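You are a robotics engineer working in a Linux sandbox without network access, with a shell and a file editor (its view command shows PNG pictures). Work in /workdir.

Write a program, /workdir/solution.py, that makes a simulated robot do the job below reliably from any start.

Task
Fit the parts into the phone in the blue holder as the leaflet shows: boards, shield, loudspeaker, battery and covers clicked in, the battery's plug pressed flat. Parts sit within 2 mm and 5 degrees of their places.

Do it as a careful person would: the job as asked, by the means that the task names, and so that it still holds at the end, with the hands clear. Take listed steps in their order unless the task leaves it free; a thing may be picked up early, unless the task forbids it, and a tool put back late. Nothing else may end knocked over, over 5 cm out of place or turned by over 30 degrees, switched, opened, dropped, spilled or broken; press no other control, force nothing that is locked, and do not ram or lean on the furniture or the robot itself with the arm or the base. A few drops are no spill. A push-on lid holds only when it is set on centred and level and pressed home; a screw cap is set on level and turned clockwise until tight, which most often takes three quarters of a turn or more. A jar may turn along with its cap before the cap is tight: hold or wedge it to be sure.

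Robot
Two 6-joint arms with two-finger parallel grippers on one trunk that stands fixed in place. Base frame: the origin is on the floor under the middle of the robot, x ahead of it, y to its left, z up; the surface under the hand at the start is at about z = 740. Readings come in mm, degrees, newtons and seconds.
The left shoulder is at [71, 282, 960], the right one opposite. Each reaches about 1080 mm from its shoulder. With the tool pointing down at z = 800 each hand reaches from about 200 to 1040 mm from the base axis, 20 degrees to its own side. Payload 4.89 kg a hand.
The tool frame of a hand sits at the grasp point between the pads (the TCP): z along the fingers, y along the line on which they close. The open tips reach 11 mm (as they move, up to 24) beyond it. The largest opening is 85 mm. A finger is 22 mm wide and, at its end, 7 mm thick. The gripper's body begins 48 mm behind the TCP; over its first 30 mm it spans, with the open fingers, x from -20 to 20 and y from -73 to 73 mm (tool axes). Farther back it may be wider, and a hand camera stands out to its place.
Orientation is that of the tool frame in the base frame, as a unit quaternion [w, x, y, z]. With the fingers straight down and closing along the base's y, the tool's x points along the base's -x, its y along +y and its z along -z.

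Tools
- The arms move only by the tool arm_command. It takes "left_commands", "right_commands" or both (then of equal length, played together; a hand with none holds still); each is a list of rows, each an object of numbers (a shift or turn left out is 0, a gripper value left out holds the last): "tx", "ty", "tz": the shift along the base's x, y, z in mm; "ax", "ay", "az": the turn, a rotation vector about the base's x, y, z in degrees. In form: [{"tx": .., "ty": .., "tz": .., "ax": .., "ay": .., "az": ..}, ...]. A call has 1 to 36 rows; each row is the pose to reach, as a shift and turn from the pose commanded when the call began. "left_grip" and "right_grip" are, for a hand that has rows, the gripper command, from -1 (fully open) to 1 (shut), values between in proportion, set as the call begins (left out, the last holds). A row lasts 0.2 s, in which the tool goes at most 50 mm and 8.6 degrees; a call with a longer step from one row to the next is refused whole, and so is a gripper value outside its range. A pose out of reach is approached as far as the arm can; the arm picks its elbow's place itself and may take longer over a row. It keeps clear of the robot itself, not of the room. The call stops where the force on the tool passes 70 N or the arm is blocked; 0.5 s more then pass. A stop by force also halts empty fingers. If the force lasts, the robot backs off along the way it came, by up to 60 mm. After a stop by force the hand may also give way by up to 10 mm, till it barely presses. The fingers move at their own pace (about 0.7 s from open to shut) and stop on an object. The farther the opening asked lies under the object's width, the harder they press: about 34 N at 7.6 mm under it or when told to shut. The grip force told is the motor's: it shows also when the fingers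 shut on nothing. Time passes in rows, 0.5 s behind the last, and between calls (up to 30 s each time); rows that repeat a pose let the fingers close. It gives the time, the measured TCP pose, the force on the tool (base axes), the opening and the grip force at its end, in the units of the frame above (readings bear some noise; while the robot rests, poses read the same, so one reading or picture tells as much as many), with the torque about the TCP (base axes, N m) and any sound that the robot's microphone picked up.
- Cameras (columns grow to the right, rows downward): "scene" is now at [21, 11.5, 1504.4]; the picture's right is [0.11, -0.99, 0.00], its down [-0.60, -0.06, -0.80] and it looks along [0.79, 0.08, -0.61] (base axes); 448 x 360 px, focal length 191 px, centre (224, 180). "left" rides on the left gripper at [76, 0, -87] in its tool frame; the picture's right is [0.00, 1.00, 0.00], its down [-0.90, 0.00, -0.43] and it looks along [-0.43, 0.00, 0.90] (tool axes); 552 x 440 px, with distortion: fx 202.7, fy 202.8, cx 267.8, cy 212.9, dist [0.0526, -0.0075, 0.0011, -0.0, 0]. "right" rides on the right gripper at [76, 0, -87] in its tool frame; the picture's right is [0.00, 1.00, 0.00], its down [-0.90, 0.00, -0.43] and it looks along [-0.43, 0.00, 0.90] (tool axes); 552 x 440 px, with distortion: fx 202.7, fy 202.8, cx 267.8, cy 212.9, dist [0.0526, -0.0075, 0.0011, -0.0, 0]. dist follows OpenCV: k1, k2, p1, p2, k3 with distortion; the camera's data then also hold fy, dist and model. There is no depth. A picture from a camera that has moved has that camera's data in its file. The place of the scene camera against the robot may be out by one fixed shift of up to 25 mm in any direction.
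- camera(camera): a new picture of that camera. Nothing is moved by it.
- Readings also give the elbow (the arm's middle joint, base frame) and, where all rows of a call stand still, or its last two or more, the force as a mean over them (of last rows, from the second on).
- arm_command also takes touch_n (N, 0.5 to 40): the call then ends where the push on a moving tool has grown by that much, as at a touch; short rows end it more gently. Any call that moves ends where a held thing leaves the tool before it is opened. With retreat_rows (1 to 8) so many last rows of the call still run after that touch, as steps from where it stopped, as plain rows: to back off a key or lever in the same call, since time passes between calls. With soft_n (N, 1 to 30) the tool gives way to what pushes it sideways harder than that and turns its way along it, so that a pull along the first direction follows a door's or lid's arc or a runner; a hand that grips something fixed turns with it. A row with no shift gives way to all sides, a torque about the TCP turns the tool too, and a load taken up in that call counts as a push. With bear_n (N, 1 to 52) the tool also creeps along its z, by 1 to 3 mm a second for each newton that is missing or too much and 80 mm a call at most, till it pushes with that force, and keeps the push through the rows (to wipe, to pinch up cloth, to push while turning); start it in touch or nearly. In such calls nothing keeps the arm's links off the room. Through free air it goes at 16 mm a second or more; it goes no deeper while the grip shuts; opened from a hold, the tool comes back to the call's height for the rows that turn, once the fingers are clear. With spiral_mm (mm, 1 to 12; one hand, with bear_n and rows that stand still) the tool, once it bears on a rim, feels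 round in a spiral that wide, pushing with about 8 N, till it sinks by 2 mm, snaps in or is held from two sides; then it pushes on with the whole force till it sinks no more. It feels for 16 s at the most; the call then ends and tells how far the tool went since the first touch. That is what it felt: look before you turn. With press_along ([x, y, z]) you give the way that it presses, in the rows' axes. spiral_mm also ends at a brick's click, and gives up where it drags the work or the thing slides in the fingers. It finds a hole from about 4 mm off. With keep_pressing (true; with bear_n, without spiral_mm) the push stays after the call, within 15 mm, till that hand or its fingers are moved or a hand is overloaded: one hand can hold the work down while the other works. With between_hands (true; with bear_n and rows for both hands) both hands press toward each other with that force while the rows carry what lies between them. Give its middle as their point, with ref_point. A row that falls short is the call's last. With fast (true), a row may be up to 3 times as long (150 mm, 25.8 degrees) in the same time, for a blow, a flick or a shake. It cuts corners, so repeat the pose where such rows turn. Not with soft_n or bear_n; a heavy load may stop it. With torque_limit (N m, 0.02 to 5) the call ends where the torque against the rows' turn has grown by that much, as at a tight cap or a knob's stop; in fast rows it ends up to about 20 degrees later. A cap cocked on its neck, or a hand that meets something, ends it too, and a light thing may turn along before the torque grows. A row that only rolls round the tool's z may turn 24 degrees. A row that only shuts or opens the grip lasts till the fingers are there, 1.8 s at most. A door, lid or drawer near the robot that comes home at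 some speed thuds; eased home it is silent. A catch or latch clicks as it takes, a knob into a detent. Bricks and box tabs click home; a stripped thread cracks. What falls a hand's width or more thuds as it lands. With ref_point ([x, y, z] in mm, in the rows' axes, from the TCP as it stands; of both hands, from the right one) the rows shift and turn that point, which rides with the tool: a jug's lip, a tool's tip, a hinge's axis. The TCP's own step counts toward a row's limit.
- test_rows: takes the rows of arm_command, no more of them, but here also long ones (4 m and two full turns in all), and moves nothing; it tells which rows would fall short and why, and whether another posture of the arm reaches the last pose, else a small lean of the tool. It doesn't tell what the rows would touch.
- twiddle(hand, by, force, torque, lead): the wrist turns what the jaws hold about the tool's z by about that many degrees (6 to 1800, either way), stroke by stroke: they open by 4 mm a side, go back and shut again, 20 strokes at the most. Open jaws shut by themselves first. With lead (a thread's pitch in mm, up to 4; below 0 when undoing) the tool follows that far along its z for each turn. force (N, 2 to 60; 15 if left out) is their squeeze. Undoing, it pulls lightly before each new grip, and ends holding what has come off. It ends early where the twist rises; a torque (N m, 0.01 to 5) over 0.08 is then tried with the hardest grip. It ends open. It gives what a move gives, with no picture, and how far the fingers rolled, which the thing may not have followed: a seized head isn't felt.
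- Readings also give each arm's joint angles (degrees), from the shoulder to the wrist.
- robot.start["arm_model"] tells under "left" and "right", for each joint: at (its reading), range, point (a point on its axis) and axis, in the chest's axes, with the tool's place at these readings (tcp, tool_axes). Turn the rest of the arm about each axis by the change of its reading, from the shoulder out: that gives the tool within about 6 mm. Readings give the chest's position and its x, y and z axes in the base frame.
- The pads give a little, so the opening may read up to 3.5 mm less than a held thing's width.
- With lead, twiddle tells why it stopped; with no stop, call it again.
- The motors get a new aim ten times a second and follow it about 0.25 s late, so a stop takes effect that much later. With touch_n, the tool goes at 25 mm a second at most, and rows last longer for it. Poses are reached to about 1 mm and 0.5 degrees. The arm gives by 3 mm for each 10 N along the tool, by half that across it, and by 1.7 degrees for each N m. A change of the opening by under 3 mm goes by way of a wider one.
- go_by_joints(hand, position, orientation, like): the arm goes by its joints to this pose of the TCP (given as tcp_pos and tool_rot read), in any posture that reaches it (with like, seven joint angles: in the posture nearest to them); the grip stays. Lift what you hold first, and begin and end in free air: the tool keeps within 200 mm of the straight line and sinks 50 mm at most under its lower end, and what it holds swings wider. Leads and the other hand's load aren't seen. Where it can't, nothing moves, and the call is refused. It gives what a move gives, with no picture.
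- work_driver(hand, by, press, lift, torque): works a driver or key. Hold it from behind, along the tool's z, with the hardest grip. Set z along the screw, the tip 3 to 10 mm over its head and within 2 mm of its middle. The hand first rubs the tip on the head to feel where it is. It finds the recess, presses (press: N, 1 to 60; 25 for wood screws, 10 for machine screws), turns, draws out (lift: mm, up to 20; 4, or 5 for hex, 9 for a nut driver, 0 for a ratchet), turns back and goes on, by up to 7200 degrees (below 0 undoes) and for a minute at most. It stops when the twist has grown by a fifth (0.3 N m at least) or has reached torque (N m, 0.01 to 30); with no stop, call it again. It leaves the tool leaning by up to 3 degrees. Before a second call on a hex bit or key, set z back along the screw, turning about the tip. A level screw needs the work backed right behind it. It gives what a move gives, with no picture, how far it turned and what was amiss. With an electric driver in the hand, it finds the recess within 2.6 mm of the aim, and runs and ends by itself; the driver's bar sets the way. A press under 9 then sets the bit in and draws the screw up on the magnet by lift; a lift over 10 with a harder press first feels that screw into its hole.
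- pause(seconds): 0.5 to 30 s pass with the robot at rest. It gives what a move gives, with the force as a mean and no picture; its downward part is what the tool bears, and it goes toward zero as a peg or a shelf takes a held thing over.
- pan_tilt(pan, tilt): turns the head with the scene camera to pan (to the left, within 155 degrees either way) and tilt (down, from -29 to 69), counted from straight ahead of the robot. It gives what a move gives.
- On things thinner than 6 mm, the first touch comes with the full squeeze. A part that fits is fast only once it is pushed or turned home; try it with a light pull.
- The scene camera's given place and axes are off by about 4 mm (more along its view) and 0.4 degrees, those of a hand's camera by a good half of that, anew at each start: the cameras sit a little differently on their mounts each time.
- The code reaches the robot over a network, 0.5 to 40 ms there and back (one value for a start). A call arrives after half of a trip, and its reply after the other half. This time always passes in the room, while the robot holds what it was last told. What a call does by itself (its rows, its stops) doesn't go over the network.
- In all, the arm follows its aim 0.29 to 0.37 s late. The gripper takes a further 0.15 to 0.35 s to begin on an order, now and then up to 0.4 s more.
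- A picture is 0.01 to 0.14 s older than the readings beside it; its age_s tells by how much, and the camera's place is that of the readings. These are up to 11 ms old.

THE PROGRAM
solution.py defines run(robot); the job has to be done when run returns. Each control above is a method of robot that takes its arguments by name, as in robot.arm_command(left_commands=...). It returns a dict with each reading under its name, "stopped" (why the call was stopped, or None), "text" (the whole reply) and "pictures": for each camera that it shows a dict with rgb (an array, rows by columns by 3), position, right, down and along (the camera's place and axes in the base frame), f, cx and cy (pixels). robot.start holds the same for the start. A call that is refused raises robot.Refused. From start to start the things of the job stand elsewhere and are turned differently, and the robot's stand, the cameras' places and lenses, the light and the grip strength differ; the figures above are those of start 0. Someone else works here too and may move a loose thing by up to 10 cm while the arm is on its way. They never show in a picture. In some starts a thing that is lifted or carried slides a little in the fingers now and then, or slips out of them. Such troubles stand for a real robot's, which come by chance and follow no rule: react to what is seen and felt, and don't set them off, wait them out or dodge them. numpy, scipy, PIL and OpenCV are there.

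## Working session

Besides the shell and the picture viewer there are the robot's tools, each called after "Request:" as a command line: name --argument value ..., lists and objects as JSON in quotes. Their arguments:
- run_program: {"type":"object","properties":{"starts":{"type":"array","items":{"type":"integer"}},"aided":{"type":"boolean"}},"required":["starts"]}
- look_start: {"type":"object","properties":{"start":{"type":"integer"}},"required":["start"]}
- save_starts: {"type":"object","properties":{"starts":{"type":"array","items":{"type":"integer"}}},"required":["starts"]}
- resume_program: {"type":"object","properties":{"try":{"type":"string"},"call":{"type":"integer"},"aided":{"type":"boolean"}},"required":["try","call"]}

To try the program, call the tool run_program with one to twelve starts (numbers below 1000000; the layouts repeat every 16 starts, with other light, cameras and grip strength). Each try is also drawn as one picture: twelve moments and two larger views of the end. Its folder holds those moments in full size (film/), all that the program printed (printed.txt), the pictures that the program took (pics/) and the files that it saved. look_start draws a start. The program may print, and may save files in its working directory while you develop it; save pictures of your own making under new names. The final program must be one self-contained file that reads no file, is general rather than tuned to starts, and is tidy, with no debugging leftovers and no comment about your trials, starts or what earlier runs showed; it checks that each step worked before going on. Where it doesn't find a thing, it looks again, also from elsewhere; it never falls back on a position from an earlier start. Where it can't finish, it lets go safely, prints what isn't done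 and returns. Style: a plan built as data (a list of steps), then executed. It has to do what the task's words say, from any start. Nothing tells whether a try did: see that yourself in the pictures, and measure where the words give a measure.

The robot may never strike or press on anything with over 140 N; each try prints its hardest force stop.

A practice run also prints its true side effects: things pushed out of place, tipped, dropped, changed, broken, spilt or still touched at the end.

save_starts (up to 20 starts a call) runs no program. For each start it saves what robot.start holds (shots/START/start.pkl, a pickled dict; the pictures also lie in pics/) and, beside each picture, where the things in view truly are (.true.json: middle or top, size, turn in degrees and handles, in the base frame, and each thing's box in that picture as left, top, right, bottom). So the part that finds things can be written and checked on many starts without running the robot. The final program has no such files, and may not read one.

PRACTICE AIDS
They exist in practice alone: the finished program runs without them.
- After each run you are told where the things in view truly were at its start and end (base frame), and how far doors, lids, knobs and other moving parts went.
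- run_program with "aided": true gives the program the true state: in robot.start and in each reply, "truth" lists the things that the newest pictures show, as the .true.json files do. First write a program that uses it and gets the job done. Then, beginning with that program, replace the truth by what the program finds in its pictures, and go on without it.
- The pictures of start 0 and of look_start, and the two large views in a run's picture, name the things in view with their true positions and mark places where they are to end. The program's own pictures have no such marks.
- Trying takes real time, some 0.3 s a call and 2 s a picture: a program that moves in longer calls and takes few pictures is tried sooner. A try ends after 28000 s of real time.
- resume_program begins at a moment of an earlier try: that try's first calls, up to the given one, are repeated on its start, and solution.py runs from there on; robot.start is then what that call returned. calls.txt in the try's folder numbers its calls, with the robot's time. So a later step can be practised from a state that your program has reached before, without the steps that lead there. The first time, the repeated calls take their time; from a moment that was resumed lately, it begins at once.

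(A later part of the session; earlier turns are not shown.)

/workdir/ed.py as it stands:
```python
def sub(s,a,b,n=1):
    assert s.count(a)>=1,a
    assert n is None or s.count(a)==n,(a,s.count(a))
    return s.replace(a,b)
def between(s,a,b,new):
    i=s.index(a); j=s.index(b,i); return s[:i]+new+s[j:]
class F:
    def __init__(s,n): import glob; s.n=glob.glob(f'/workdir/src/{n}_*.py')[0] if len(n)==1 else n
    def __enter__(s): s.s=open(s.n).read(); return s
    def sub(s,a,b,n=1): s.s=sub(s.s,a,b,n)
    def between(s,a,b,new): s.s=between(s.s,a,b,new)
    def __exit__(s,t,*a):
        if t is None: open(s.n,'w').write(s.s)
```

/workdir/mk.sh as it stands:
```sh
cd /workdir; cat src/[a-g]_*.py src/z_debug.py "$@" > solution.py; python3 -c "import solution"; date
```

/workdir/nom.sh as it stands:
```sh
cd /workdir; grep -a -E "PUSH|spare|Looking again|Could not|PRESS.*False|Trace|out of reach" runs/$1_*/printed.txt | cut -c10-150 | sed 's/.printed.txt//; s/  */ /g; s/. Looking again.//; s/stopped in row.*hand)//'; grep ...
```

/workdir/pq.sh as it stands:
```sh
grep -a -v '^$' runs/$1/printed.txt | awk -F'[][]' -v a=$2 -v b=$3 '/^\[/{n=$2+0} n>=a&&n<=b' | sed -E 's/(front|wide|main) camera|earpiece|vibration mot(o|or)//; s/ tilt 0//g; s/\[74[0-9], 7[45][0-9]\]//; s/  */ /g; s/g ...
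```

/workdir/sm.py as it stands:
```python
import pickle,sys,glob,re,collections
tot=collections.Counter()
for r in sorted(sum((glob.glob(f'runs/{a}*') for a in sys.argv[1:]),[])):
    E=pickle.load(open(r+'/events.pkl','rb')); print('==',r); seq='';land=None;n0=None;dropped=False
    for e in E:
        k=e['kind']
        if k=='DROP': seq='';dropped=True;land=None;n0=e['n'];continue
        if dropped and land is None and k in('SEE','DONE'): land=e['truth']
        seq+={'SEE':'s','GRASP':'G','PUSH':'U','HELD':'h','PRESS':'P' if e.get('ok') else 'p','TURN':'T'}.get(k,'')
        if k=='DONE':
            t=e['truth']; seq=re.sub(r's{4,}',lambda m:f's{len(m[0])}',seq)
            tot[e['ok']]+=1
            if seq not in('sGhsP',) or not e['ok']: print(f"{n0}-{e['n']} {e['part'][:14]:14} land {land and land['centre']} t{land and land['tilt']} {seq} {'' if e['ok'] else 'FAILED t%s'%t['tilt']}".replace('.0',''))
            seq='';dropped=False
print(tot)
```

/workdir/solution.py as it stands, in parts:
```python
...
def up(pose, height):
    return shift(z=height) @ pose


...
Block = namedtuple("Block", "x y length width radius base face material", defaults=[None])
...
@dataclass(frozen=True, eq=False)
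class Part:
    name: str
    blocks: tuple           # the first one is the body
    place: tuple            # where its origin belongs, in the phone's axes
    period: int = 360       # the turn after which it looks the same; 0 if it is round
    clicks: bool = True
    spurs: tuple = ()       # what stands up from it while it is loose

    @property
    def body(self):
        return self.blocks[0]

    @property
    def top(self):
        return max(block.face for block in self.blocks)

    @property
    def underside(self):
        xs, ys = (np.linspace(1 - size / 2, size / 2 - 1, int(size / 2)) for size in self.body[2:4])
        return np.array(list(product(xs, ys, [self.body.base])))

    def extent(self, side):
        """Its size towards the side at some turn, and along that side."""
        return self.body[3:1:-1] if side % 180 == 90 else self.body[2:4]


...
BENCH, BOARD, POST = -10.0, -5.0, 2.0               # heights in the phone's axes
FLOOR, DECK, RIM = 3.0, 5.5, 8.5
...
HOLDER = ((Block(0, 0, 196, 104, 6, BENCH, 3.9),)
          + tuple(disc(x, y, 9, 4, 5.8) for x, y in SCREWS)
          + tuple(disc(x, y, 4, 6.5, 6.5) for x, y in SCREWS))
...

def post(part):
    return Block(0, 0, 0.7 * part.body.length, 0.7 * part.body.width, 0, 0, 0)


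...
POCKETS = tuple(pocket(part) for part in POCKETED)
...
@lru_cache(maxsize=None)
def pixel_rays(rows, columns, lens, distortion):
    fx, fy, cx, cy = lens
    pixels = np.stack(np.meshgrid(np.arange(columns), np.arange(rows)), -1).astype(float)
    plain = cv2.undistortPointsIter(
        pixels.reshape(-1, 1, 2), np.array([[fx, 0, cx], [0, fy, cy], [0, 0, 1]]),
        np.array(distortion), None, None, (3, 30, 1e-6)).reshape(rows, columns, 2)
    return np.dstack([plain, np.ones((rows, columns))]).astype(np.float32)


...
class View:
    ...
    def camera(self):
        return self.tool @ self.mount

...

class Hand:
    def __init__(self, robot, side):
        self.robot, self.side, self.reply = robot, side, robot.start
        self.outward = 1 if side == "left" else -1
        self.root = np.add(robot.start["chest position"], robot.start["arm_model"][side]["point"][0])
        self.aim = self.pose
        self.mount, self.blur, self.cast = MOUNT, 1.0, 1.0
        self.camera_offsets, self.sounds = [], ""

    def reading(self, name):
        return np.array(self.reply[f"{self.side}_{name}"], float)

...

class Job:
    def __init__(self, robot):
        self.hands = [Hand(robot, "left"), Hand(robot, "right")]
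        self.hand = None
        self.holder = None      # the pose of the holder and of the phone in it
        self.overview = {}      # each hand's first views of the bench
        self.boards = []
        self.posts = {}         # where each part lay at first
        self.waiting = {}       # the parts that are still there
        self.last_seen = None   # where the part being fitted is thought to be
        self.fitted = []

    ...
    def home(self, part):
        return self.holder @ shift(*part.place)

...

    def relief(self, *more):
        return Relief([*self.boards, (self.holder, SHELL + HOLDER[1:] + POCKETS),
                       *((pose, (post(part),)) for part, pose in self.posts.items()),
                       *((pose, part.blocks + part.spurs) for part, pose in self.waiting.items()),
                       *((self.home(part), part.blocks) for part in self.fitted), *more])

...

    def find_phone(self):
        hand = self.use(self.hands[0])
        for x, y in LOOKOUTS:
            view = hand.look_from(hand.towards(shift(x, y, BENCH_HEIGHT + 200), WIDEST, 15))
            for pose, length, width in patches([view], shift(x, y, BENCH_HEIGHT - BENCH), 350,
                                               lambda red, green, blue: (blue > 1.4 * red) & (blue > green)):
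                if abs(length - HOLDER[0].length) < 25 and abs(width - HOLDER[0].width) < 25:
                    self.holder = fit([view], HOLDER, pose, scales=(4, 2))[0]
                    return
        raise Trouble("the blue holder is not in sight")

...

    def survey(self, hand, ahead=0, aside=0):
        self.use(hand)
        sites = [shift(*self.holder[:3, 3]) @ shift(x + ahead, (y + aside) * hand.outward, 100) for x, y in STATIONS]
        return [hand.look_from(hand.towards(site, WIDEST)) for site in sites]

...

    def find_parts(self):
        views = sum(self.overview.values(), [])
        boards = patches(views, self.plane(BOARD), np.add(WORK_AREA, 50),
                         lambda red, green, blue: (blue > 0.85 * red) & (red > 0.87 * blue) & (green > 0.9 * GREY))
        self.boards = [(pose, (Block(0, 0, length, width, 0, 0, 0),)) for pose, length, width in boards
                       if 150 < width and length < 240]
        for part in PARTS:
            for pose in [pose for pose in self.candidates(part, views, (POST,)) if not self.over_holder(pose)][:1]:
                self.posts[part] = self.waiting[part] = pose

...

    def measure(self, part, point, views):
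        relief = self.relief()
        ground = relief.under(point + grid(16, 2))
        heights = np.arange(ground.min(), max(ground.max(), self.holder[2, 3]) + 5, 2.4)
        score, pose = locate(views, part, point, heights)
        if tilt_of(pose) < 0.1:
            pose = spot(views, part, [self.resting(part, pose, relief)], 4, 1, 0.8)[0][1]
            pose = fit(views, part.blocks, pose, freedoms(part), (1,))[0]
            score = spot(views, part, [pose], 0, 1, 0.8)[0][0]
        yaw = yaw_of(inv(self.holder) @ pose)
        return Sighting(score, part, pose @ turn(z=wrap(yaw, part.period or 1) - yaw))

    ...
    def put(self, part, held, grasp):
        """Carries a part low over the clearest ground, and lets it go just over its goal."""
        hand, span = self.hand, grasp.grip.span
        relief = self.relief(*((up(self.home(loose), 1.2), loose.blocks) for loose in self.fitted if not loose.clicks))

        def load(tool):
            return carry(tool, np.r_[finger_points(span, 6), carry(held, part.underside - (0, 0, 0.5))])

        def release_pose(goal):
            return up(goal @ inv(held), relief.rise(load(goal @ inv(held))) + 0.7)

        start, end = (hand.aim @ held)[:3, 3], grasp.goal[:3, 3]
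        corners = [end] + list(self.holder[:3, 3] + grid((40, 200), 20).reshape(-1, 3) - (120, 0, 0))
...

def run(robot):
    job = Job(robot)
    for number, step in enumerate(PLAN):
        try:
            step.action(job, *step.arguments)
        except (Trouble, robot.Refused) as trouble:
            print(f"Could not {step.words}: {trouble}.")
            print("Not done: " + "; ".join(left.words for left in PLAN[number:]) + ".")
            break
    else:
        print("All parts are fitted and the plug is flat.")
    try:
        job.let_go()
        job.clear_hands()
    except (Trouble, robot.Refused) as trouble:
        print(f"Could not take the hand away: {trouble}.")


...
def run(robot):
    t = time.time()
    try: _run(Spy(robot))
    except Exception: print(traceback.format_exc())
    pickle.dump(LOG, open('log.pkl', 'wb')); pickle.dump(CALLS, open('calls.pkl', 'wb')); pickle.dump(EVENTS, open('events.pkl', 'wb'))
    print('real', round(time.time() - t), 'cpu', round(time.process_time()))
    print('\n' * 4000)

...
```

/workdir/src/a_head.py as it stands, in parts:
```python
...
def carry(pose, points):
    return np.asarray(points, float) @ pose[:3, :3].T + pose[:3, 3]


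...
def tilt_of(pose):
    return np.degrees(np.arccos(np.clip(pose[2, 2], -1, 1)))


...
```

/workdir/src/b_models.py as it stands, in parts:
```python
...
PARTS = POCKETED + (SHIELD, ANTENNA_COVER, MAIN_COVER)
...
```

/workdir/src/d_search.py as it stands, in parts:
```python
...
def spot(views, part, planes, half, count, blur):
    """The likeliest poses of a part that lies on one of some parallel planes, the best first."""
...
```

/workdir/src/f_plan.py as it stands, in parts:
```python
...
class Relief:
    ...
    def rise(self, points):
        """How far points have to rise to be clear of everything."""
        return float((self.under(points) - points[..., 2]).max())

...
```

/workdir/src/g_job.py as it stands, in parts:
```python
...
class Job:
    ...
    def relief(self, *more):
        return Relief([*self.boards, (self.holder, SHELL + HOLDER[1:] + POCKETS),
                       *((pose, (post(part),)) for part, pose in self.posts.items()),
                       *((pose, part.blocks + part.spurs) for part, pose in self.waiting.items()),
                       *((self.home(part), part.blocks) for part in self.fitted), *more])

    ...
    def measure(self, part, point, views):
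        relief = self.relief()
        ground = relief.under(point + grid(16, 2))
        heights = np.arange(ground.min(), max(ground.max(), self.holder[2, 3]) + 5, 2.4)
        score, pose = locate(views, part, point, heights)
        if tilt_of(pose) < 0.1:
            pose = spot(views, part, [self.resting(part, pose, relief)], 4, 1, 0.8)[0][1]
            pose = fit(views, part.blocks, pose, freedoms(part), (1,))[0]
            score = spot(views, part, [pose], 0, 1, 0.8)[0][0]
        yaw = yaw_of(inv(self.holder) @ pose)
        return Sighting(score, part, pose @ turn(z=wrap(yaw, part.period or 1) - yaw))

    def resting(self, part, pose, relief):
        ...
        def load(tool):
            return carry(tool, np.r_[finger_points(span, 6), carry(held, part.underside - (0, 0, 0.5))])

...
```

```bash
cd /workdir && python3 - <<'E'
import pickle,numpy as np
R=pickle.load(open('d40.pkl','rb'))
def sc(x): return x[5]-0.04*max(0,-x[9]-1.5)-(x[3]!='u')*(0.1+x[8]/200)
for st in 'ube':
    for real in (True,False):
        X=[x for x in R if x[3]==st and (x[6]<5)==real]
        print(st,real,len(X),np.percentile([sc(x) for x in X],[5,10,25,50,75,90,95,100]).round(2), 'over .07:',sum(sc(x)>.07 for x in X),'was',sum(x[5]>.07 for x in X),'over .17:',sum(sc(x)>.17 for x in X),'was',sum(x[5]>.17 for x in X))
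for x in R:
    if x[6]>=5 and sc(x)>(0.1 if x[3]!='u' else 0.16): print('F',*x)
for x in R:
    if x[6]<5 and x[3]!='u' and sc(x)<0.17 and x[5]>0.07: print('T',*x)
E
```

```text
u True 245 [0.   0.07 0.21 0.31 0.41 0.58 0.61 0.69] over .07: 220 was 220 over .17: 202 was 202
u False 90 [-1.03 -0.68 -0.33  0.03  0.13  0.2   0.21  0.38] over .07: 39 was 48 over .17: 12 was 13
b True 54 [0.12 0.23 0.36 0.43 0.46 0.49 0.5  0.59] over .07: 51 was 53 over .17: 51 was 51
b False 6 [-0.39 -0.3  -0.1   0.03  0.24  0.31  0.32  0.32] over .07: 2 was 6 over .17: 2 was 4
e True 80 [-0.19  0.01  0.2   0.31  0.39  0.42  0.44  0.47] over .07: 68 was 74 over .17: 64 was 72
e False 77 [-0.96 -0.75 -0.57 -0.35  0.01  0.14  0.21  0.28] over .07: 14 was 56 over .17: 7 was 40
F 021_start19 1039 vibra u 2 0.17 27.4 90 9 7.1 0.17
F 021_start19 1044 vibra u 2 0.17 28.9 90 0 0.0 0.19
F 021_start19 1056 vibra u 2 0.21 29.2 90 0 0.0 0.21
F 021_start19 1095 vibra u 2 0.2 11.2 90 0 0.0 1.04
F 021_start19 1105 vibra u 2 0.24 11.2 90 0 0.0 0.98
F 021_start19 1123 vibra u 2 0.19 11.3 90 0 0.0 1.0
F 021_start19 1131 vibra u 2 0.21 11.3 90 0 0.0 1.03
F 021_start21 540 earpi e 2 0.3 138.0 90 0 0.0 0.85
F 021_start21 544 earpi e 4 0.26 159.1 90 0 -2.5 0.54
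F 021_start21 556 earpi e 2 0.38 154.2 90 0 0.0 0.97
F 021_start21 572 earpi e 2 0.29 165.8 90 0 0.0 1.07
F 021_start21 784 wide  e 4 0.33 32.3 90 16 -0.0 0.76
F 021_start26 130 front e 2 0.27 6.4 0 0 0.0 0.49
F 021_start26 139 front e 2 0.33 6.1 0 0 0.0 0.38
F 021_start26 148 front e 2 0.33 6.2 0 0 0.0 0.43
F 021_start26 287 front e 2 0.22 8.6 0 0 0.0 0.39
F 021_start26 987 vibra u 2 0.19 59.4 0 16 5.1 0.06
F 021_start26 992 vibra u 2 0.22 58.3 0 0 0.0 0.19
F 021_start29 593 earpi u 2 0.21 167.0 180 26 -0.8 0.07
F 021_start29 644 earpi u 2 0.21 166.8 180 29 -0.6 0.08
F 021_start29 665 earpi u 2 0.2 166.7 180 27 -0.3 0.06
F 021_start29 937 vibra b 2 0.42 26.6 90 0 0.0 0.15
F 021_start29 1092 vibra b 2 0.41 27.0 90 0 0.0 0.18
F 026_start19 92 front e 2 0.35 7.8 0 0 0.0 0.48
F 026_start26 451 vibra u 4 0.38 18.7 0 20 -1.5 0.31
F 026_start26 467 vibra u 4 0.2 17.3 0 0 0.0 0.14
F 026_start26 556 vibra e 2 0.26 82.6 0 4 10.2 0.01
T 021_start16 347 earpi b 2 0.11 0.3 180 0 0.0 1.02
T 021_start16 1159 vibra e 2 0.15 4.9 90 42 -0.4 1.22
T 021_start19 504 wide  e 2 0.22 3.9 90 0 0.0 0.99
T 021_start19 508 wide  e 4 0.13 3.5 90 0 0.0 1.06
T 021_start19 512 wide  e 2 0.32 1.6 90 13 -2.2 0.99
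T 021_start19 516 wide  e 4 0.22 3.6 90 0 0.0 1.08
T 021_start19 572 wide  e 2 0.4 4.0 90 46 11.3 0.88
T 021_start19 1028 vibra e 4 0.23 2.4 90 23 2.1 0.83
T 021_start19 1074 vibra e 2 0.29 3.4 90 43 -0.1 0.92
T 021_start21 296 front e 4 0.26 0.6 90 0 0.0 0.29
T 021_start29 437 earpi b 2 0.1 0.3 180 0 0.0 0.66
T 026_start17 140 front e 2 0.18 3.6 0 3 1.9 0.26
```

```bash
cd /workdir && python3 - <<'E'
import pickle,numpy as np
R=pickle.load(open('d40.pkl','rb'))
for c,t,a in((0,150,.05),(0,100,.05),(0.04,120,.05)):
  def sc(x): return x[5]-a*max(0,-x[9]-1)-c-x[8]/t
  for st in 'be':
    for real in (True,False):
        X=[x for x in R if x[3]==st and (x[6]<5)==real]
        print(st,real,sum(sc(x)>.07 for x in X),sum(sc(x)>.17 for x in X),end=' | ')
  print()
from ed import *
with F('g') as f:
    f.sub('''            score = spot(views, part, [pose], 0, 1, 0.8)[0][0]
        yaw =''','''            score = spot(views, part, [pose], 0, 1, 0.8)[0][0]
        if part not in PARTS:       # a rim can look like an overturned part, but then mostly aslant or afloat
            score -= tilt_of(pose) / 120 + max(0, -1 - relief.rise(carry(pose, part.underside))) / 20
        yaw =''')
E
sh mk.sh x_wall.py
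```

```text
b True 53 51 | b False 3 2 | e True 72 68 | e False 20 13 | 
b True 53 51 | b False 2 2 | e True 70 66 | e False 17 12 | 
b True 51 51 | b False 2 2 | e True 70 66 | e False 16 9 | 
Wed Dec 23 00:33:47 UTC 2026
```

Request:
run_program --starts '[16,17,19,21,26,31]' --aided true

```text
start 16: the program ran to its end; ended at 751 s after 439 calls; force stops 0; side effects: none; picture: runs/027_start16/film.png
truly, at the start (base frame, mm): main camera middle [699.0, 189.0, 755.0], turned -93.0 degrees; wide camera middle [768.0, 240.0, 755.0], turned -107.0 degrees; front camera middle [690.0, 131.0, 754.0], turned -95.0 degrees; earpiece middle [709.0, 250.0, 754.0], turned -104.0 degrees; main board middle [759.0, 183.0, 754.0], turned -96.0 degrees; copper shield can middle [749.0, 122.0, 752.0], turned -103.0 degrees; charging board middle [870.0, -320.0, 754.0], turned -98.0 degrees; loudspeaker box middle [883.0, -267.0, 754.0], turned -109.0 degrees; yellow-edged phone battery middle [777.0, -280.0, 754.0], turned -101.0 degrees; main board cover middle [834.0, 197.0, 752.0], turned -102.0 degrees; white antenna cover middle [857.0, -377.0, 752.0], turned -99.0 degrees; knurled ring nut middle [670.0, 365.0, 747.0], turned -90.0 degrees; steel heater tube middle [745.0, 355.0, 789.0], turned -90.0 degrees; new heater middle [805.0, 355.0, 782.0], turned -90.0 degrees; heater stand middle [805.0, 355.0, 753.0], turned -90.0 degrees; small parts board middle [770.0, 177.0, 746.0], turned -99.0 degrees
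truly, at the end (base frame, mm): main camera middle [789.0, 20.0, 756.0], turned 0.0 degrees; wide camera middle [789.0, 1.0, 756.0], turned -91.0 degrees; front camera middle [839.0, 25.0, 755.0], turned 0.0 degrees; earpiece middle [818.0, 25.0, 755.0], turned -90.0 degrees; vibration motor middle [842.0, -116.0, 755.0], turned -79.0 degrees; main board middle [759.0, 183.0, 754.0], turned -96.0 degrees; charging board middle [820.0, -116.0, 755.0], turned -90.0 degrees; loudspeaker box middle [883.0, -267.0, 754.0], turned -109.0 degrees; yellow-edged phone battery middle [777.0, -280.0, 754.0], turned -101.0 degrees; main board cover middle [834.0, 197.0, 752.0], turned -102.0 degrees; knurled ring nut middle [670.0, 365.0, 747.0], turned -90.0 degrees; steel heater tube middle [745.0, 355.0, 789.0], turned -90.0 degrees; heater stand middle [805.0, 355.0, 753.0], turned -90.0 degrees; battery parts board middle [826.0, -310.0, 746.0], turned -103.0 degrees; battery ribbon plug middle [794.0, -235.0, 761.0], turned to 45.0 degrees (shut 0.0, open 70.0); purple cloth middle [835.0, -628.0, 761.0], its own corners [[761.0, -582.0, 747.0], [826.0, -646.0, 740.0], [792.0, -677.0, 758.0], [861.0, -537.0, 742.0]], 24% lying open
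truly, parts that move: battery ribbon plug turns from 0 (shut) to 70 (open) degrees: 45 at the start, 45 to 45 on the way, 45 at the end

start 17: the program ran to its end; ended at 761 s after 467 calls; force stops 0; side effects: none; picture: runs/027_start17/film.png
truly, at the start (base frame, mm): main camera middle [735.0, 256.0, 755.0], turned -79.0 degrees; wide camera middle [789.0, 324.0, 755.0], turned -93.0 degrees; earpiece middle [729.0, 318.0, 754.0], turned -90.0 degrees; main board middle [795.0, 266.0, 754.0], turned -82.0 degrees; copper shield can middle [801.0, 204.0, 752.0], turned -89.0 degrees; charging board middle [822.0, -160.0, 754.0], turned -92.0 degrees; loudspeaker box middle [828.0, -106.0, 754.0], turned -103.0 degrees; yellow-edged phone battery middle [724.0, -131.0, 754.0], turned -95.0 degrees; main board cover middle [864.0, 299.0, 752.0], turned -88.0 degrees; white antenna cover middle [815.0, -218.0, 752.0], turned -93.0 degrees; knurled ring nut middle [720.0, 465.0, 747.0], turned -90.0 degrees; steel heater tube middle [795.0, 455.0, 789.0], turned -90.0 degrees; small parts board middle [807.0, 263.0, 746.0], turned -85.0 degrees; battery parts board middle [777.0, -155.0, 746.0], turned -97.0 degrees; new heater middle [855.0, 455.0, 782.0], turned -90.0 degrees; heater stand middle [855.0, 455.0, 753.0], turned -90.0 degrees
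truly, at the end (base frame, mm): main camera middle [840.0, 120.0, 756.0], turned -180.0 degrees; wide camera middle [839.0, 101.0, 756.0], turned -90.0 degrees; front camera middle [889.0, 124.0, 755.0], turned 0.0 degrees; earpiece middle [868.0, 125.0, 755.0], turned -90.0 degrees; vibration motor middle [892.0, -17.0, 755.0], turned 123.0 degrees; charging board middle [870.0, -16.0, 755.0], turned -90.0 degrees; loudspeaker box middle [828.0, -106.0, 754.0], turned -103.0 degrees; yellow-edged phone battery middle [724.0, -131.0, 754.0], turned -95.0 degrees; main board cover middle [864.0, 299.0, 752.0], turned -87.0 degrees; white antenna cover middle [815.0, -218.0, 752.0], turned -93.0 degrees; knurled ring nut middle [720.0, 465.0, 747.0], turned -90.0 degrees; steel heater tube middle [795.0, 455.0, 789.0], turned -90.0 degrees; heater stand middle [855.0, 455.0, 753.0], turned -90.0 degrees; small parts board middle [807.0, 263.0, 746.0], turned -84.0 degrees; purple cloth middle [885.0, -528.0, 761.0], its own corners [[811.0, -482.0, 747.0], [876.0, -546.0, 740.0], [842.0, -577.0, 758.0], [911.0, -437.0, 742.0]], 24% lying open; battery parts board middle [777.0, -155.0, 746.0], turned -97.0 degrees
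truly, parts that move: battery ribbon plug turns from 0 (shut) to 70 (open) degrees: 45 at the start, 45 to 45 on the way, 45 at the end

start 19: the program ran to its end; ended at 808 s after 458 calls; force stops 0; side effects: none; picture: runs/027_start19/film.png
truly, at the start (base frame, mm): main camera middle [753.0, 135.0, 755.0], turned -83.0 degrees; wide camera middle [812.0, 198.0, 755.0], turned -97.0 degrees; earpiece middle [752.0, 196.0, 754.0], turned -94.0 degrees; main board middle [813.0, 140.0, 754.0], turned -86.0 degrees; copper shield can middle [815.0, 78.0, 752.0], turned -93.0 degrees; charging board middle [971.0, -359.0, 754.0], turned -85.0 degrees; loudspeaker box middle [971.0, -304.0, 754.0], turned -96.0 degrees; yellow-edged phone battery middle [871.0, -340.0, 754.0], turned -88.0 degrees; main board cover middle [885.0, 168.0, 752.0], turned -92.0 degrees; white antenna cover middle [970.0, -417.0, 752.0], turned -86.0 degrees; knurled ring nut middle [770.0, 315.0, 747.0], turned -90.0 degrees; steel heater tube middle [845.0, 305.0, 789.0], turned -90.0 degrees; small parts board middle [825.0, 136.0, 746.0], turned -89.0 degrees
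truly, at the end (base frame, mm): main camera middle [889.0, -30.0, 756.0], turned 179.0 degrees; wide camera middle [889.0, -49.0, 756.0], turned 180.0 degrees; front camera middle [939.0, -25.0, 755.0], turned -180.0 degrees; earpiece middle [919.0, -24.0, 755.0], turned -90.0 degrees; vibration motor middle [942.0, -166.0, 755.0], turned 152.0 degrees; main board middle [813.0, 140.0, 754.0], turned -86.0 degrees; copper shield can middle [815.0, 78.0, 752.0], turned -93.0 degrees; yellow-edged phone battery middle [871.0, -340.0, 754.0], turned -88.0 degrees; main board cover middle [885.0, 168.0, 752.0], turned -92.0 degrees; knurled ring nut middle [770.0, 315.0, 747.0], turned -90.0 degrees; steel heater tube middle [845.0, 305.0, 789.0], turned -90.0 degrees
truly, parts that move: battery ribbon plug turns from 0 (shut) to 70 (open) degrees: 45 at the start, 45 to 45 on the way, 45 at the end

start 21: the program ran to its end; ended at 1851 s after 991 calls; force stops 0; side effects: none; picture: runs/027_start21/film.png
truly, at the start (base frame, mm): main camera middle [798.0, 200.0, 755.0], turned -84.0 degrees; wide camera middle [858.0, 262.0, 755.0], turned -98.0 degrees; earpiece middle [798.0, 262.0, 754.0], turned -95.0 degrees; main board middle [858.0, 204.0, 754.0], turned -87.0 degrees; copper shield can middle [858.0, 142.0, 752.0], turned -94.0 degrees; charging board middle [975.0, -271.0, 754.0], turned -64.0 degrees; loudspeaker box middle [955.0, -220.0, 754.0], turned -75.0 degrees; yellow-edged phone battery middle [875.0, -291.0, 754.0], turned -67.0 degrees; main board cover middle [930.0, 229.0, 752.0], turned -93.0 degrees; white antenna cover middle [996.0, -326.0, 752.0], turned -65.0 degrees; knurled ring nut middle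 [820.0, 365.0, 747.0], turned -90.0 degrees; steel heater tube middle [895.0, 355.0, 789.0], turned -90.0 degrees; small parts board middle [870.0, 200.0, 746.0], turned -90.0 degrees; new heater middle [955.0, 355.0, 782.0], turned -90.0 degrees; heater stand middle [955.0, 355.0, 753.0], turned -90.0 degrees; burnt heater middle [1015.0, 355.0, 782.0], turned -90.0 degrees
truly, at the end (base frame, mm): main camera middle [939.0, 20.0, 756.0], turned 180.0 degrees; wide camera middle [939.0, 1.0, 756.0], turned -90.0 degrees; earpiece middle [954.0, 19.0, 758.0], turned 90.0 degrees; vibration motor middle [906.0, -18.0, 742.0], turned -93.0 degrees; main board middle [858.0, 204.0, 754.0], turned -87.0 degrees; copper shield can middle [858.0, 142.0, 752.0], turned -94.0 degrees; yellow-edged phone battery middle [875.0, -291.0, 754.0], turned -67.0 degrees; main board cover middle [930.0, 229.0, 752.0], turned -93.0 degrees; knurled ring nut middle [820.0, 365.0, 747.0], turned -90.0 degrees; steel heater tube middle [895.0, 355.0, 789.0], turned -90.0 degrees
truly, parts that move: battery ribbon plug turns from 0 (shut) to 70 (open) degrees: 45 at the start, 45 to 45 on the way, 45 at the end

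start 26: the program ran to its end; ended at 754 s after 441 calls; force stops 0; side effects: none; picture: runs/027_start26/film.png
truly, at the start (base frame, mm): main camera middle [769.0, 143.0, 755.0], turned -86.0 degrees; wide camera middle [831.0, 203.0, 755.0], turned -100.0 degrees; front camera middle [768.0, 85.0, 754.0], turned -88.0 degrees; earpiece middle [771.0, 205.0, 754.0], turned -97.0 degrees; main board middle [829.0, 145.0, 754.0], turned -89.0 degrees; copper shield can middle [828.0, 83.0, 752.0], turned -96.0 degrees; charging board middle [861.0, -338.0, 754.0], turned -74.0 degrees; loudspeaker box middle [850.0, -284.0, 754.0], turned -85.0 degrees; yellow-edged phone battery middle [759.0, -339.0, 754.0], turned -77.0 degrees; main board cover middle [902.0, 169.0, 752.0], turned -95.0 degrees; white antenna cover middle [872.0, -395.0, 752.0], turned -75.0 degrees; knurled ring nut middle [720.0, 315.0, 747.0], turned -90.0 degrees; steel heater tube middle [795.0, 305.0, 789.0], turned -90.0 degrees; battery parts board middle [816.0, -347.0, 746.0], turned -79.0 degrees; small parts board middle [841.0, 141.0, 746.0], turned -92.0 degrees; new heater middle [855.0, 305.0, 782.0], turned -90.0 degrees
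truly, at the end (base frame, mm): main camera middle [838.0, -30.0, 756.0], turned -180.0 degrees; wide camera middle [838.0, -49.0, 756.0], turned -2.0 degrees; front camera middle [888.0, -25.0, 755.0], turned -179.0 degrees; earpiece middle [868.0, -25.0, 755.0], turned -90.0 degrees; vibration motor middle [891.0, -166.0, 755.0], turned 124.0 degrees; main board middle [829.0, 145.0, 754.0], turned -89.0 degrees; copper shield can middle [828.0, 83.0, 752.0], turned -96.0 degrees; charging board middle [870.0, -166.0, 755.0], turned -90.0 degrees; yellow-edged phone battery middle [759.0, -339.0, 754.0], turned -77.0 degrees; main board cover middle [902.0, 169.0, 752.0], turned -95.0 degrees; knurled ring nut middle [720.0, 315.0, 747.0], turned -90.0 degrees; steel heater tube middle [795.0, 305.0, 789.0], turned -90.0 degrees; battery parts board middle [816.0, -347.0, 746.0], turned -79.0 degrees; new heater middle [855.0, 305.0, 782.0], turned -90.0 degrees; heater stand middle [855.0, 305.0, 753.0], turned -90.0 degrees; red scrap tray middle [865.0, 625.0, 754.0], turned -87.0 degrees
truly, parts that move: battery ribbon plug turns from 0 (shut) to 70 (open) degrees: 45 at the start, 45 to 45 on the way, 45 at the end

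start 31: the program ran to its end; ended at 778 s after 475 calls; force stops 0; side effects: none; picture: runs/027_start31/film.png
truly, at the start (base frame, mm): main camera middle [730.0, 223.0, 755.0], turned -82.0 degrees; wide camera middle [788.0, 288.0, 755.0], turned -96.0 degrees; earpiece middle [728.0, 285.0, 754.0], turned -93.0 degrees; main board middle [790.0, 230.0, 754.0], turned -85.0 degrees; copper shield can middle [792.0, 168.0, 752.0], turned -92.0 degrees; charging board middle [800.0, -263.0, 754.0], turned -91.0 degrees; loudspeaker box middle [805.0, -208.0, 754.0], turned -102.0 degrees; yellow-edged phone battery middle [702.0, -234.0, 754.0], turned -94.0 degrees; main board cover middle [861.0, 258.0, 752.0], turned -91.0 degrees; white antenna cover middle [793.0, -320.0, 752.0], turned -92.0 degrees; steel heater tube middle [745.0, 405.0, 789.0], turned -90.0 degrees; knurled ring nut middle [670.0, 415.0, 747.0], turned -90.0 degrees; new heater middle [805.0, 405.0, 782.0], turned -90.0 degrees; heater stand middle [805.0, 405.0, 753.0], turned -90.0 degrees; small parts board middle [802.0, 226.0, 746.0], turned -88.0 degrees; burnt heater middle [865.0, 405.0, 782.0], turned -90.0 degrees
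truly, at the end (base frame, mm): main camera middle [789.0, 70.0, 756.0], turned -90.0 degrees; wide camera middle [789.0, 51.0, 756.0], turned -1.0 degrees; front camera middle [839.0, 75.0, 755.0], turned -1.0 degrees; earpiece middle [818.0, 75.0, 755.0], turned -91.0 degrees; vibration motor middle [841.0, -66.0, 755.0], turned -63.0 degrees; main board middle [790.0, 230.0, 754.0], turned -85.0 degrees; charging board middle [820.0, -66.0, 755.0], turned -90.0 degrees; loudspeaker box middle [805.0, -208.0, 754.0], turned -102.0 degrees; yellow-edged phone battery middle [702.0, -234.0, 754.0], turned -94.0 degrees; main board cover middle [861.0, 258.0, 752.0], turned -91.0 degrees; knurled ring nut middle [670.0, 415.0, 747.0], turned -90.0 degrees; steel heater tube middle [745.0, 405.0, 789.0], turned -90.0 degrees; heater stand middle [805.0, 405.0, 753.0], turned -90.0 degrees; battery parts board middle [755.0, -258.0, 746.0], turned -96.0 degrees; battery ribbon plug middle [713.0, -188.0, 761.0], turned to 45.0 degrees (shut 0.0, open 70.0); purple cloth middle [835.0, -578.0, 761.0], its own corners [[761.0, -532.0, 747.0], [826.0, -596.0, 740.0], [792.0, -627.0, 758.0], [861.0, -487.0, 742.0]], 24% lying open
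truly, parts that move: battery ribbon plug turns from 0 (shut) to 70 (open) degrees: 45 at the start, 45 to 45 on the way, 45 at the end
```

```bash
cd /workdir && python3 sm.py 027 | grep -v ' sGhsP $'; grep -a FAILED runs/027_*/printed.txt | cut -c10-170 | sed 's/.printed.txt//'
```

```text
== runs/027_start16
73-121 front camera   land [753, -31, 742] t0 sGhsGhsP 
138-220 earpiece       land [752, -13, 742] t0 sGssUssUsUsGhsP 
388-437 charging board land [819, 64, 742] t0 sGssGhsP 
== runs/027_start17
78-136 front camera   land [805, -41, 742] t0 sGhsGhssP 
162-208 earpiece       land [801, 135, 742] t0 sGssGhsP 
285-340 main camera    land [839, 165, 743] t0 sGhsGhsP 
421-465 charging board land [792, -4, 742] t0 sGhsUsP 
== runs/027_start19
73-143 front camera   land [851, -180, 742] t0 ssGsssGhsP 
173-215 earpiece       land [867, 7, 742] t0 sUsGhsP 
361-456 charging board land [853, -172, 742] t0 sGhsGhsP 
== runs/027_start21
79-398 front camera   land [905, -67, 742] t0 sUsUsUs8Gs37U FAILED t0
421-505 earpiece       land [899, -59, 742] t0 sGhsGhsGhspsP 
530-570 wide camera    land [911, 57, 743] t0 sUsGhsP 
590-728 main camera    land [897, -69, 744] t16 sUsGssUsGssGssUsGhspsUspsP 
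755-938 vibration moto land [902, -12, 742] t0 sUssUs4UssUssUssGssUssUsGs6G FAILED t0
== runs/027_start26
144-183 earpiece       land [869, 13, 742] t0 sUsGhsP 
207-261 wide camera    land [801, -93, 743] t0 sGhsGhsP 
== runs/027_start31
78-194 front camera   land [780, -111, 742] t0 sUsGssGssGsGssUssGhsP 
270-324 wide camera    land [784, -109, 743] t0 sGhsGhsP 
Counter({True: 34, False: 2})
start21:[398] DONE front camera FAILED budget calls 344 T[907, -63, 742] -102 tilt 0 [740, 744]
start21:[938] DONE vibration moto FAILED it does not go into its place calls 210 T[906, -18, 742] -93 tilt 0 [740, 744]
```

```bash
cd /workdir && cp -r src old/src7 && grep -a -c Traceback runs/02[1-7]_*/printed.txt | grep -v ':0'; cat src/[a-g]_*.py > /tmp/clean.py; wc /tmp/clean.py; awk 'length>118{print FILENAME": "FNR": "length}' src/[a-g]_*.py; python3 -m pyflakes /tmp/clean.py 2>&1 | head; python3 - <<'E'
import ast,re,collections
s=open('/tmp/clean.py').read(); t=ast.parse(s)
names=set()
for n in ast.walk(t):
    if isinstance(n,(ast.FunctionDef,ast.ClassDef)): names.add(n.name)
    if isinstance(n,ast.Name) and isinstance(n.ctx,ast.Store): names.add(n.id)
    if isinstance(n,ast.arg): names.add(n.arg)
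print([n for n in names if len(re.findall(r'\b'+n+r'\b',s))<2])
print([n.name for n in ast.walk(t) if isinstance(n,(ast.FunctionDef,ast.ClassDef)) and not ast.get_docstring(n) and n.end_lineno-n.lineno>3])
E
sed -n '/def slid/,$p' src/f_plan.py; sh pq.sh 027_start21 690 900 | grep -v SEE
```

```text
 1372  8328 67062 /tmp/clean.py
src/b_models.py: 132: 119
src/g_job.py: 261: 119
python3.13: No module named pyflakes
[]
['Part', 'pixel_rays', 'Hand', 'Job', 'run', '__init__', '__init__', '__init__', '__init__', 'relief', 'find_phone', 'find_parts', 'measure']
    def slid(self, pose, goal):
        """How the part will lie once pushed to a goal: level on even ground, else as it lies now."""
        underside = carry(goal, self.part.underside)
        if tilt_of(pose) > 1 and np.ptp(self.relief.under(underside)) > 2:
            return frame(goal[:3, 3], pose[:3, :3])
        return up(goal, min(0.5, self.relief.rise(underside)))

    def freeing(self, pose):
        """Pushes that slide the part on, never uphill, each with the cost of the grasp that follows it."""
        level = shift(*pose[:3, 3]) @ turn(z=yaw_of(pose))
        for side in range(0, 360, 90):
            span, width = self.part.extent(side)
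            way = (level @ turn(z=side))[:3, 0]
            front = carry(pose @ turn(z=side), [(span / 2 - 1, y, self.part.body.base)
                                                for y in np.linspace(1.5 - width / 2, width / 2 - 1.5, 20)])
            lowest = front[:, 2].max()
            for length in range(2, 48, 2):
                ground = self.relief.under(front + length * way).max()
                if ground > lowest + 1.2:
                    break
                lowest = min(lowest, ground)
                if length in (4, 8, 14, 22, 32, 46):
                    goal = shift(*length * way) @ level
                    push = self.push(pose, goal)
                    if push and gap(push.tool, push.end)[:3] @ way > 1:
                        grasp = self.grasp(self.slid(pose, goal))
                        then = grasp.cost + length / 15 if grasp else 30 - length / 15
                        yield push._replace(cost=push.cost + 2 + then)

    def by_corners(self, pose):
        """Ways to get the part away from a wall by its corners, as if it were a box square to the phone."""
        twist = wrap(yaw_of(inv(self.home) @ pose), 90)
        length, width = np.ptp(outline(self.part.body) @ turn(z=twist)[:2, :2], axis=0)
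        box = replace(self.part, blocks=(self.part.body._replace(length=length, width=width),), period=180)
        planner, pose = replace(self, part=box, home=self.spare @ turn(z=90)), pose @ turn(z=-twist)
        return [move._replace(cost=move.cost + 3) for move in (planner.grasp(pose), *planner.freeing(pose)) if move]

    def best(self, pose):
        """What to do next about a part that is not at its place: a grasp or a push."""
        seen = inv(self.home) @ pose
        choices = [self.grasp(pose)]
        if norm(seen[:2, 3]) < 9 and abs(yaw_of(seen)) < 15:
            push = self.push(pose, self.home)
            choices.append(push and push._replace(cost=push.cost - 4))
        if all(choice is None or choice.cost > 3.5 for choice in choices):
            choices += self.freeing(pose)
        if all(choice is None or choice.cost > 7 for choice in choices):
            choices += self.by_corners(pose)
        if not any(choices):
            raise Trouble("it lies where the fingers cannot get at it")
        return min(filter(None, choices), key=lambda choice: choice.cost)
[697] PRESS False 
[702] PUSH right lean 24 head -0 cost -0.1 G way [-0.01 -4.5 0. ]
[718] PRESS False 
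[728] PRESS True 
[728] DONE calls 158 T[939, 20, 756] 180 [753, 759]
[734] GRASP right lean 36 head 30 cost 3.1 - span 10 home
[747] HELD [-0.19 -0. 0.14] w 9.9 F 16.3 T[930, 149, 766] -90 [764, 767]
[749] SUNK -0.04 match 0.90
[755] DROP wall
The : dropped
[761] PUSH right lean 18 head 90 cost 29.2 G way [ 0. -49.5 0. ]
The : the fingers do not get down behind it
[774] PUSH right lean 42 head 0 cost 29.6 G way [ 0. -49.5 0. ]
[807] PUSH right lean 30 head -3 cost 3.8 - way [-0.36 -7.49 0. ]
[820] PUSH right lean 30 head -4 cost 3.8 - way [-7.48 0.53 0. ]
[834] PUSH right lean 42 head -6 cost 4.2 - way [ -1.17 -11.94 0. ]
[847] GRASP right lean 22 head -1 cost 1.2 - span 3.4 home
The : the fingers did not close on it
[862] PUSH right lean 42 head -2 cost 4.2 - way [-11.99 0.52 0. ]
[875] PUSH right lean 24 head 5 cost 3.7 - way [ 0.64 -7.47 0. ]
[887] GRASP right lean 20 head 0 cost 1.1 G span 10 home
The : the fingers did not close on it
```

```bash
cd /workdir && python3 - <<'E'
from ed import *
with F('b') as f:
    f.sub('''class Part:
''','''class Part:
    """A part of the phone, with its shape in its own axes."""
''')
    f.between('SHELL = ','\nPAD = ','''SHELL = (Block(0, 0, 197.5, 105.5, 6, BENCH, 3.9), *HOLDER[1:],        # the holder, with a margin
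         Block(0, 0, 164, 76, 8, 0, RIM), Block(0, 0, 160, 72, 6, RIM, DECK), *POCKETS)
''')
    f.sub('''def post(part):
''','''def post(part):
    """The top of the post on which a part waits on its board."""
''')
with F('c') as f:
    f.sub('''def pixel_rays(rows, columns, lens, distortion):
''','''def pixel_rays(rows, columns, lens, distortion):
    """The ray through each pixel, in the camera's axes."""
''')
with F('e') as f:
    f.sub('''class Hand:
''','''class Hand:
    """One arm with its gripper and its camera."""

''')
with F('g') as f:
    f.sub("SHELL + HOLDER[1:] + POCKETS","SHELL")
    f.sub('''class Job:
''','''class Job:
    """What is known about the bench, and the steps that work on it."""

''')
    f.sub('''    def relief(self, *more):
''','''    def relief(self, *more):
        """All that the fingers have to keep clear of."""
''')
    f.sub('''    def find_phone(self):
''','''    def find_phone(self):
        """Looks for the blue holder from one lookout after another."""
''')
    f.sub('''    def find_parts(self):
''','''    def find_parts(self):
        """Notes the boards and the parts on them. One that is missed is searched for when its turn comes."""
''')
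    f.sub('''    def measure(self, part, point, views):
''','''    def measure(self, part, point, views):
        """The best sighting of a part, in one stance, near a point."""
''')
    f.sub('''    def survey(self, hand, ahead=0, aside=0):
''','''    def survey(self, hand, ahead=0, aside=0):
        """Views of the phone and of the bench on a hand's side of it."""
''')
    f.sub('''        relief = self.relief(*((up(self.home(loose), 1.2), loose.blocks) for loose in self.fitted if not loose.clicks))
''','''        loose = [other for other in self.fitted if not other.clicks]
        relief = self.relief(*((up(self.home(other), 1.2), other.blocks) for other in loose))
''')
    f.sub('''def run(robot):
''','''def run(robot):
    """Works through the plan, then takes the hands away."""
''')
E
cat src/[a-g]_*.py > solution.py && python3 -c "import solution; print(len(solution.PLAN))" && grep -n -i -E "truth|pickle|open\(|debug|trial|start [0-9]" solution.py; md5sum solution.py
```

```text
22
e536e511a5060da4c2f979a116327902  solution.py
```

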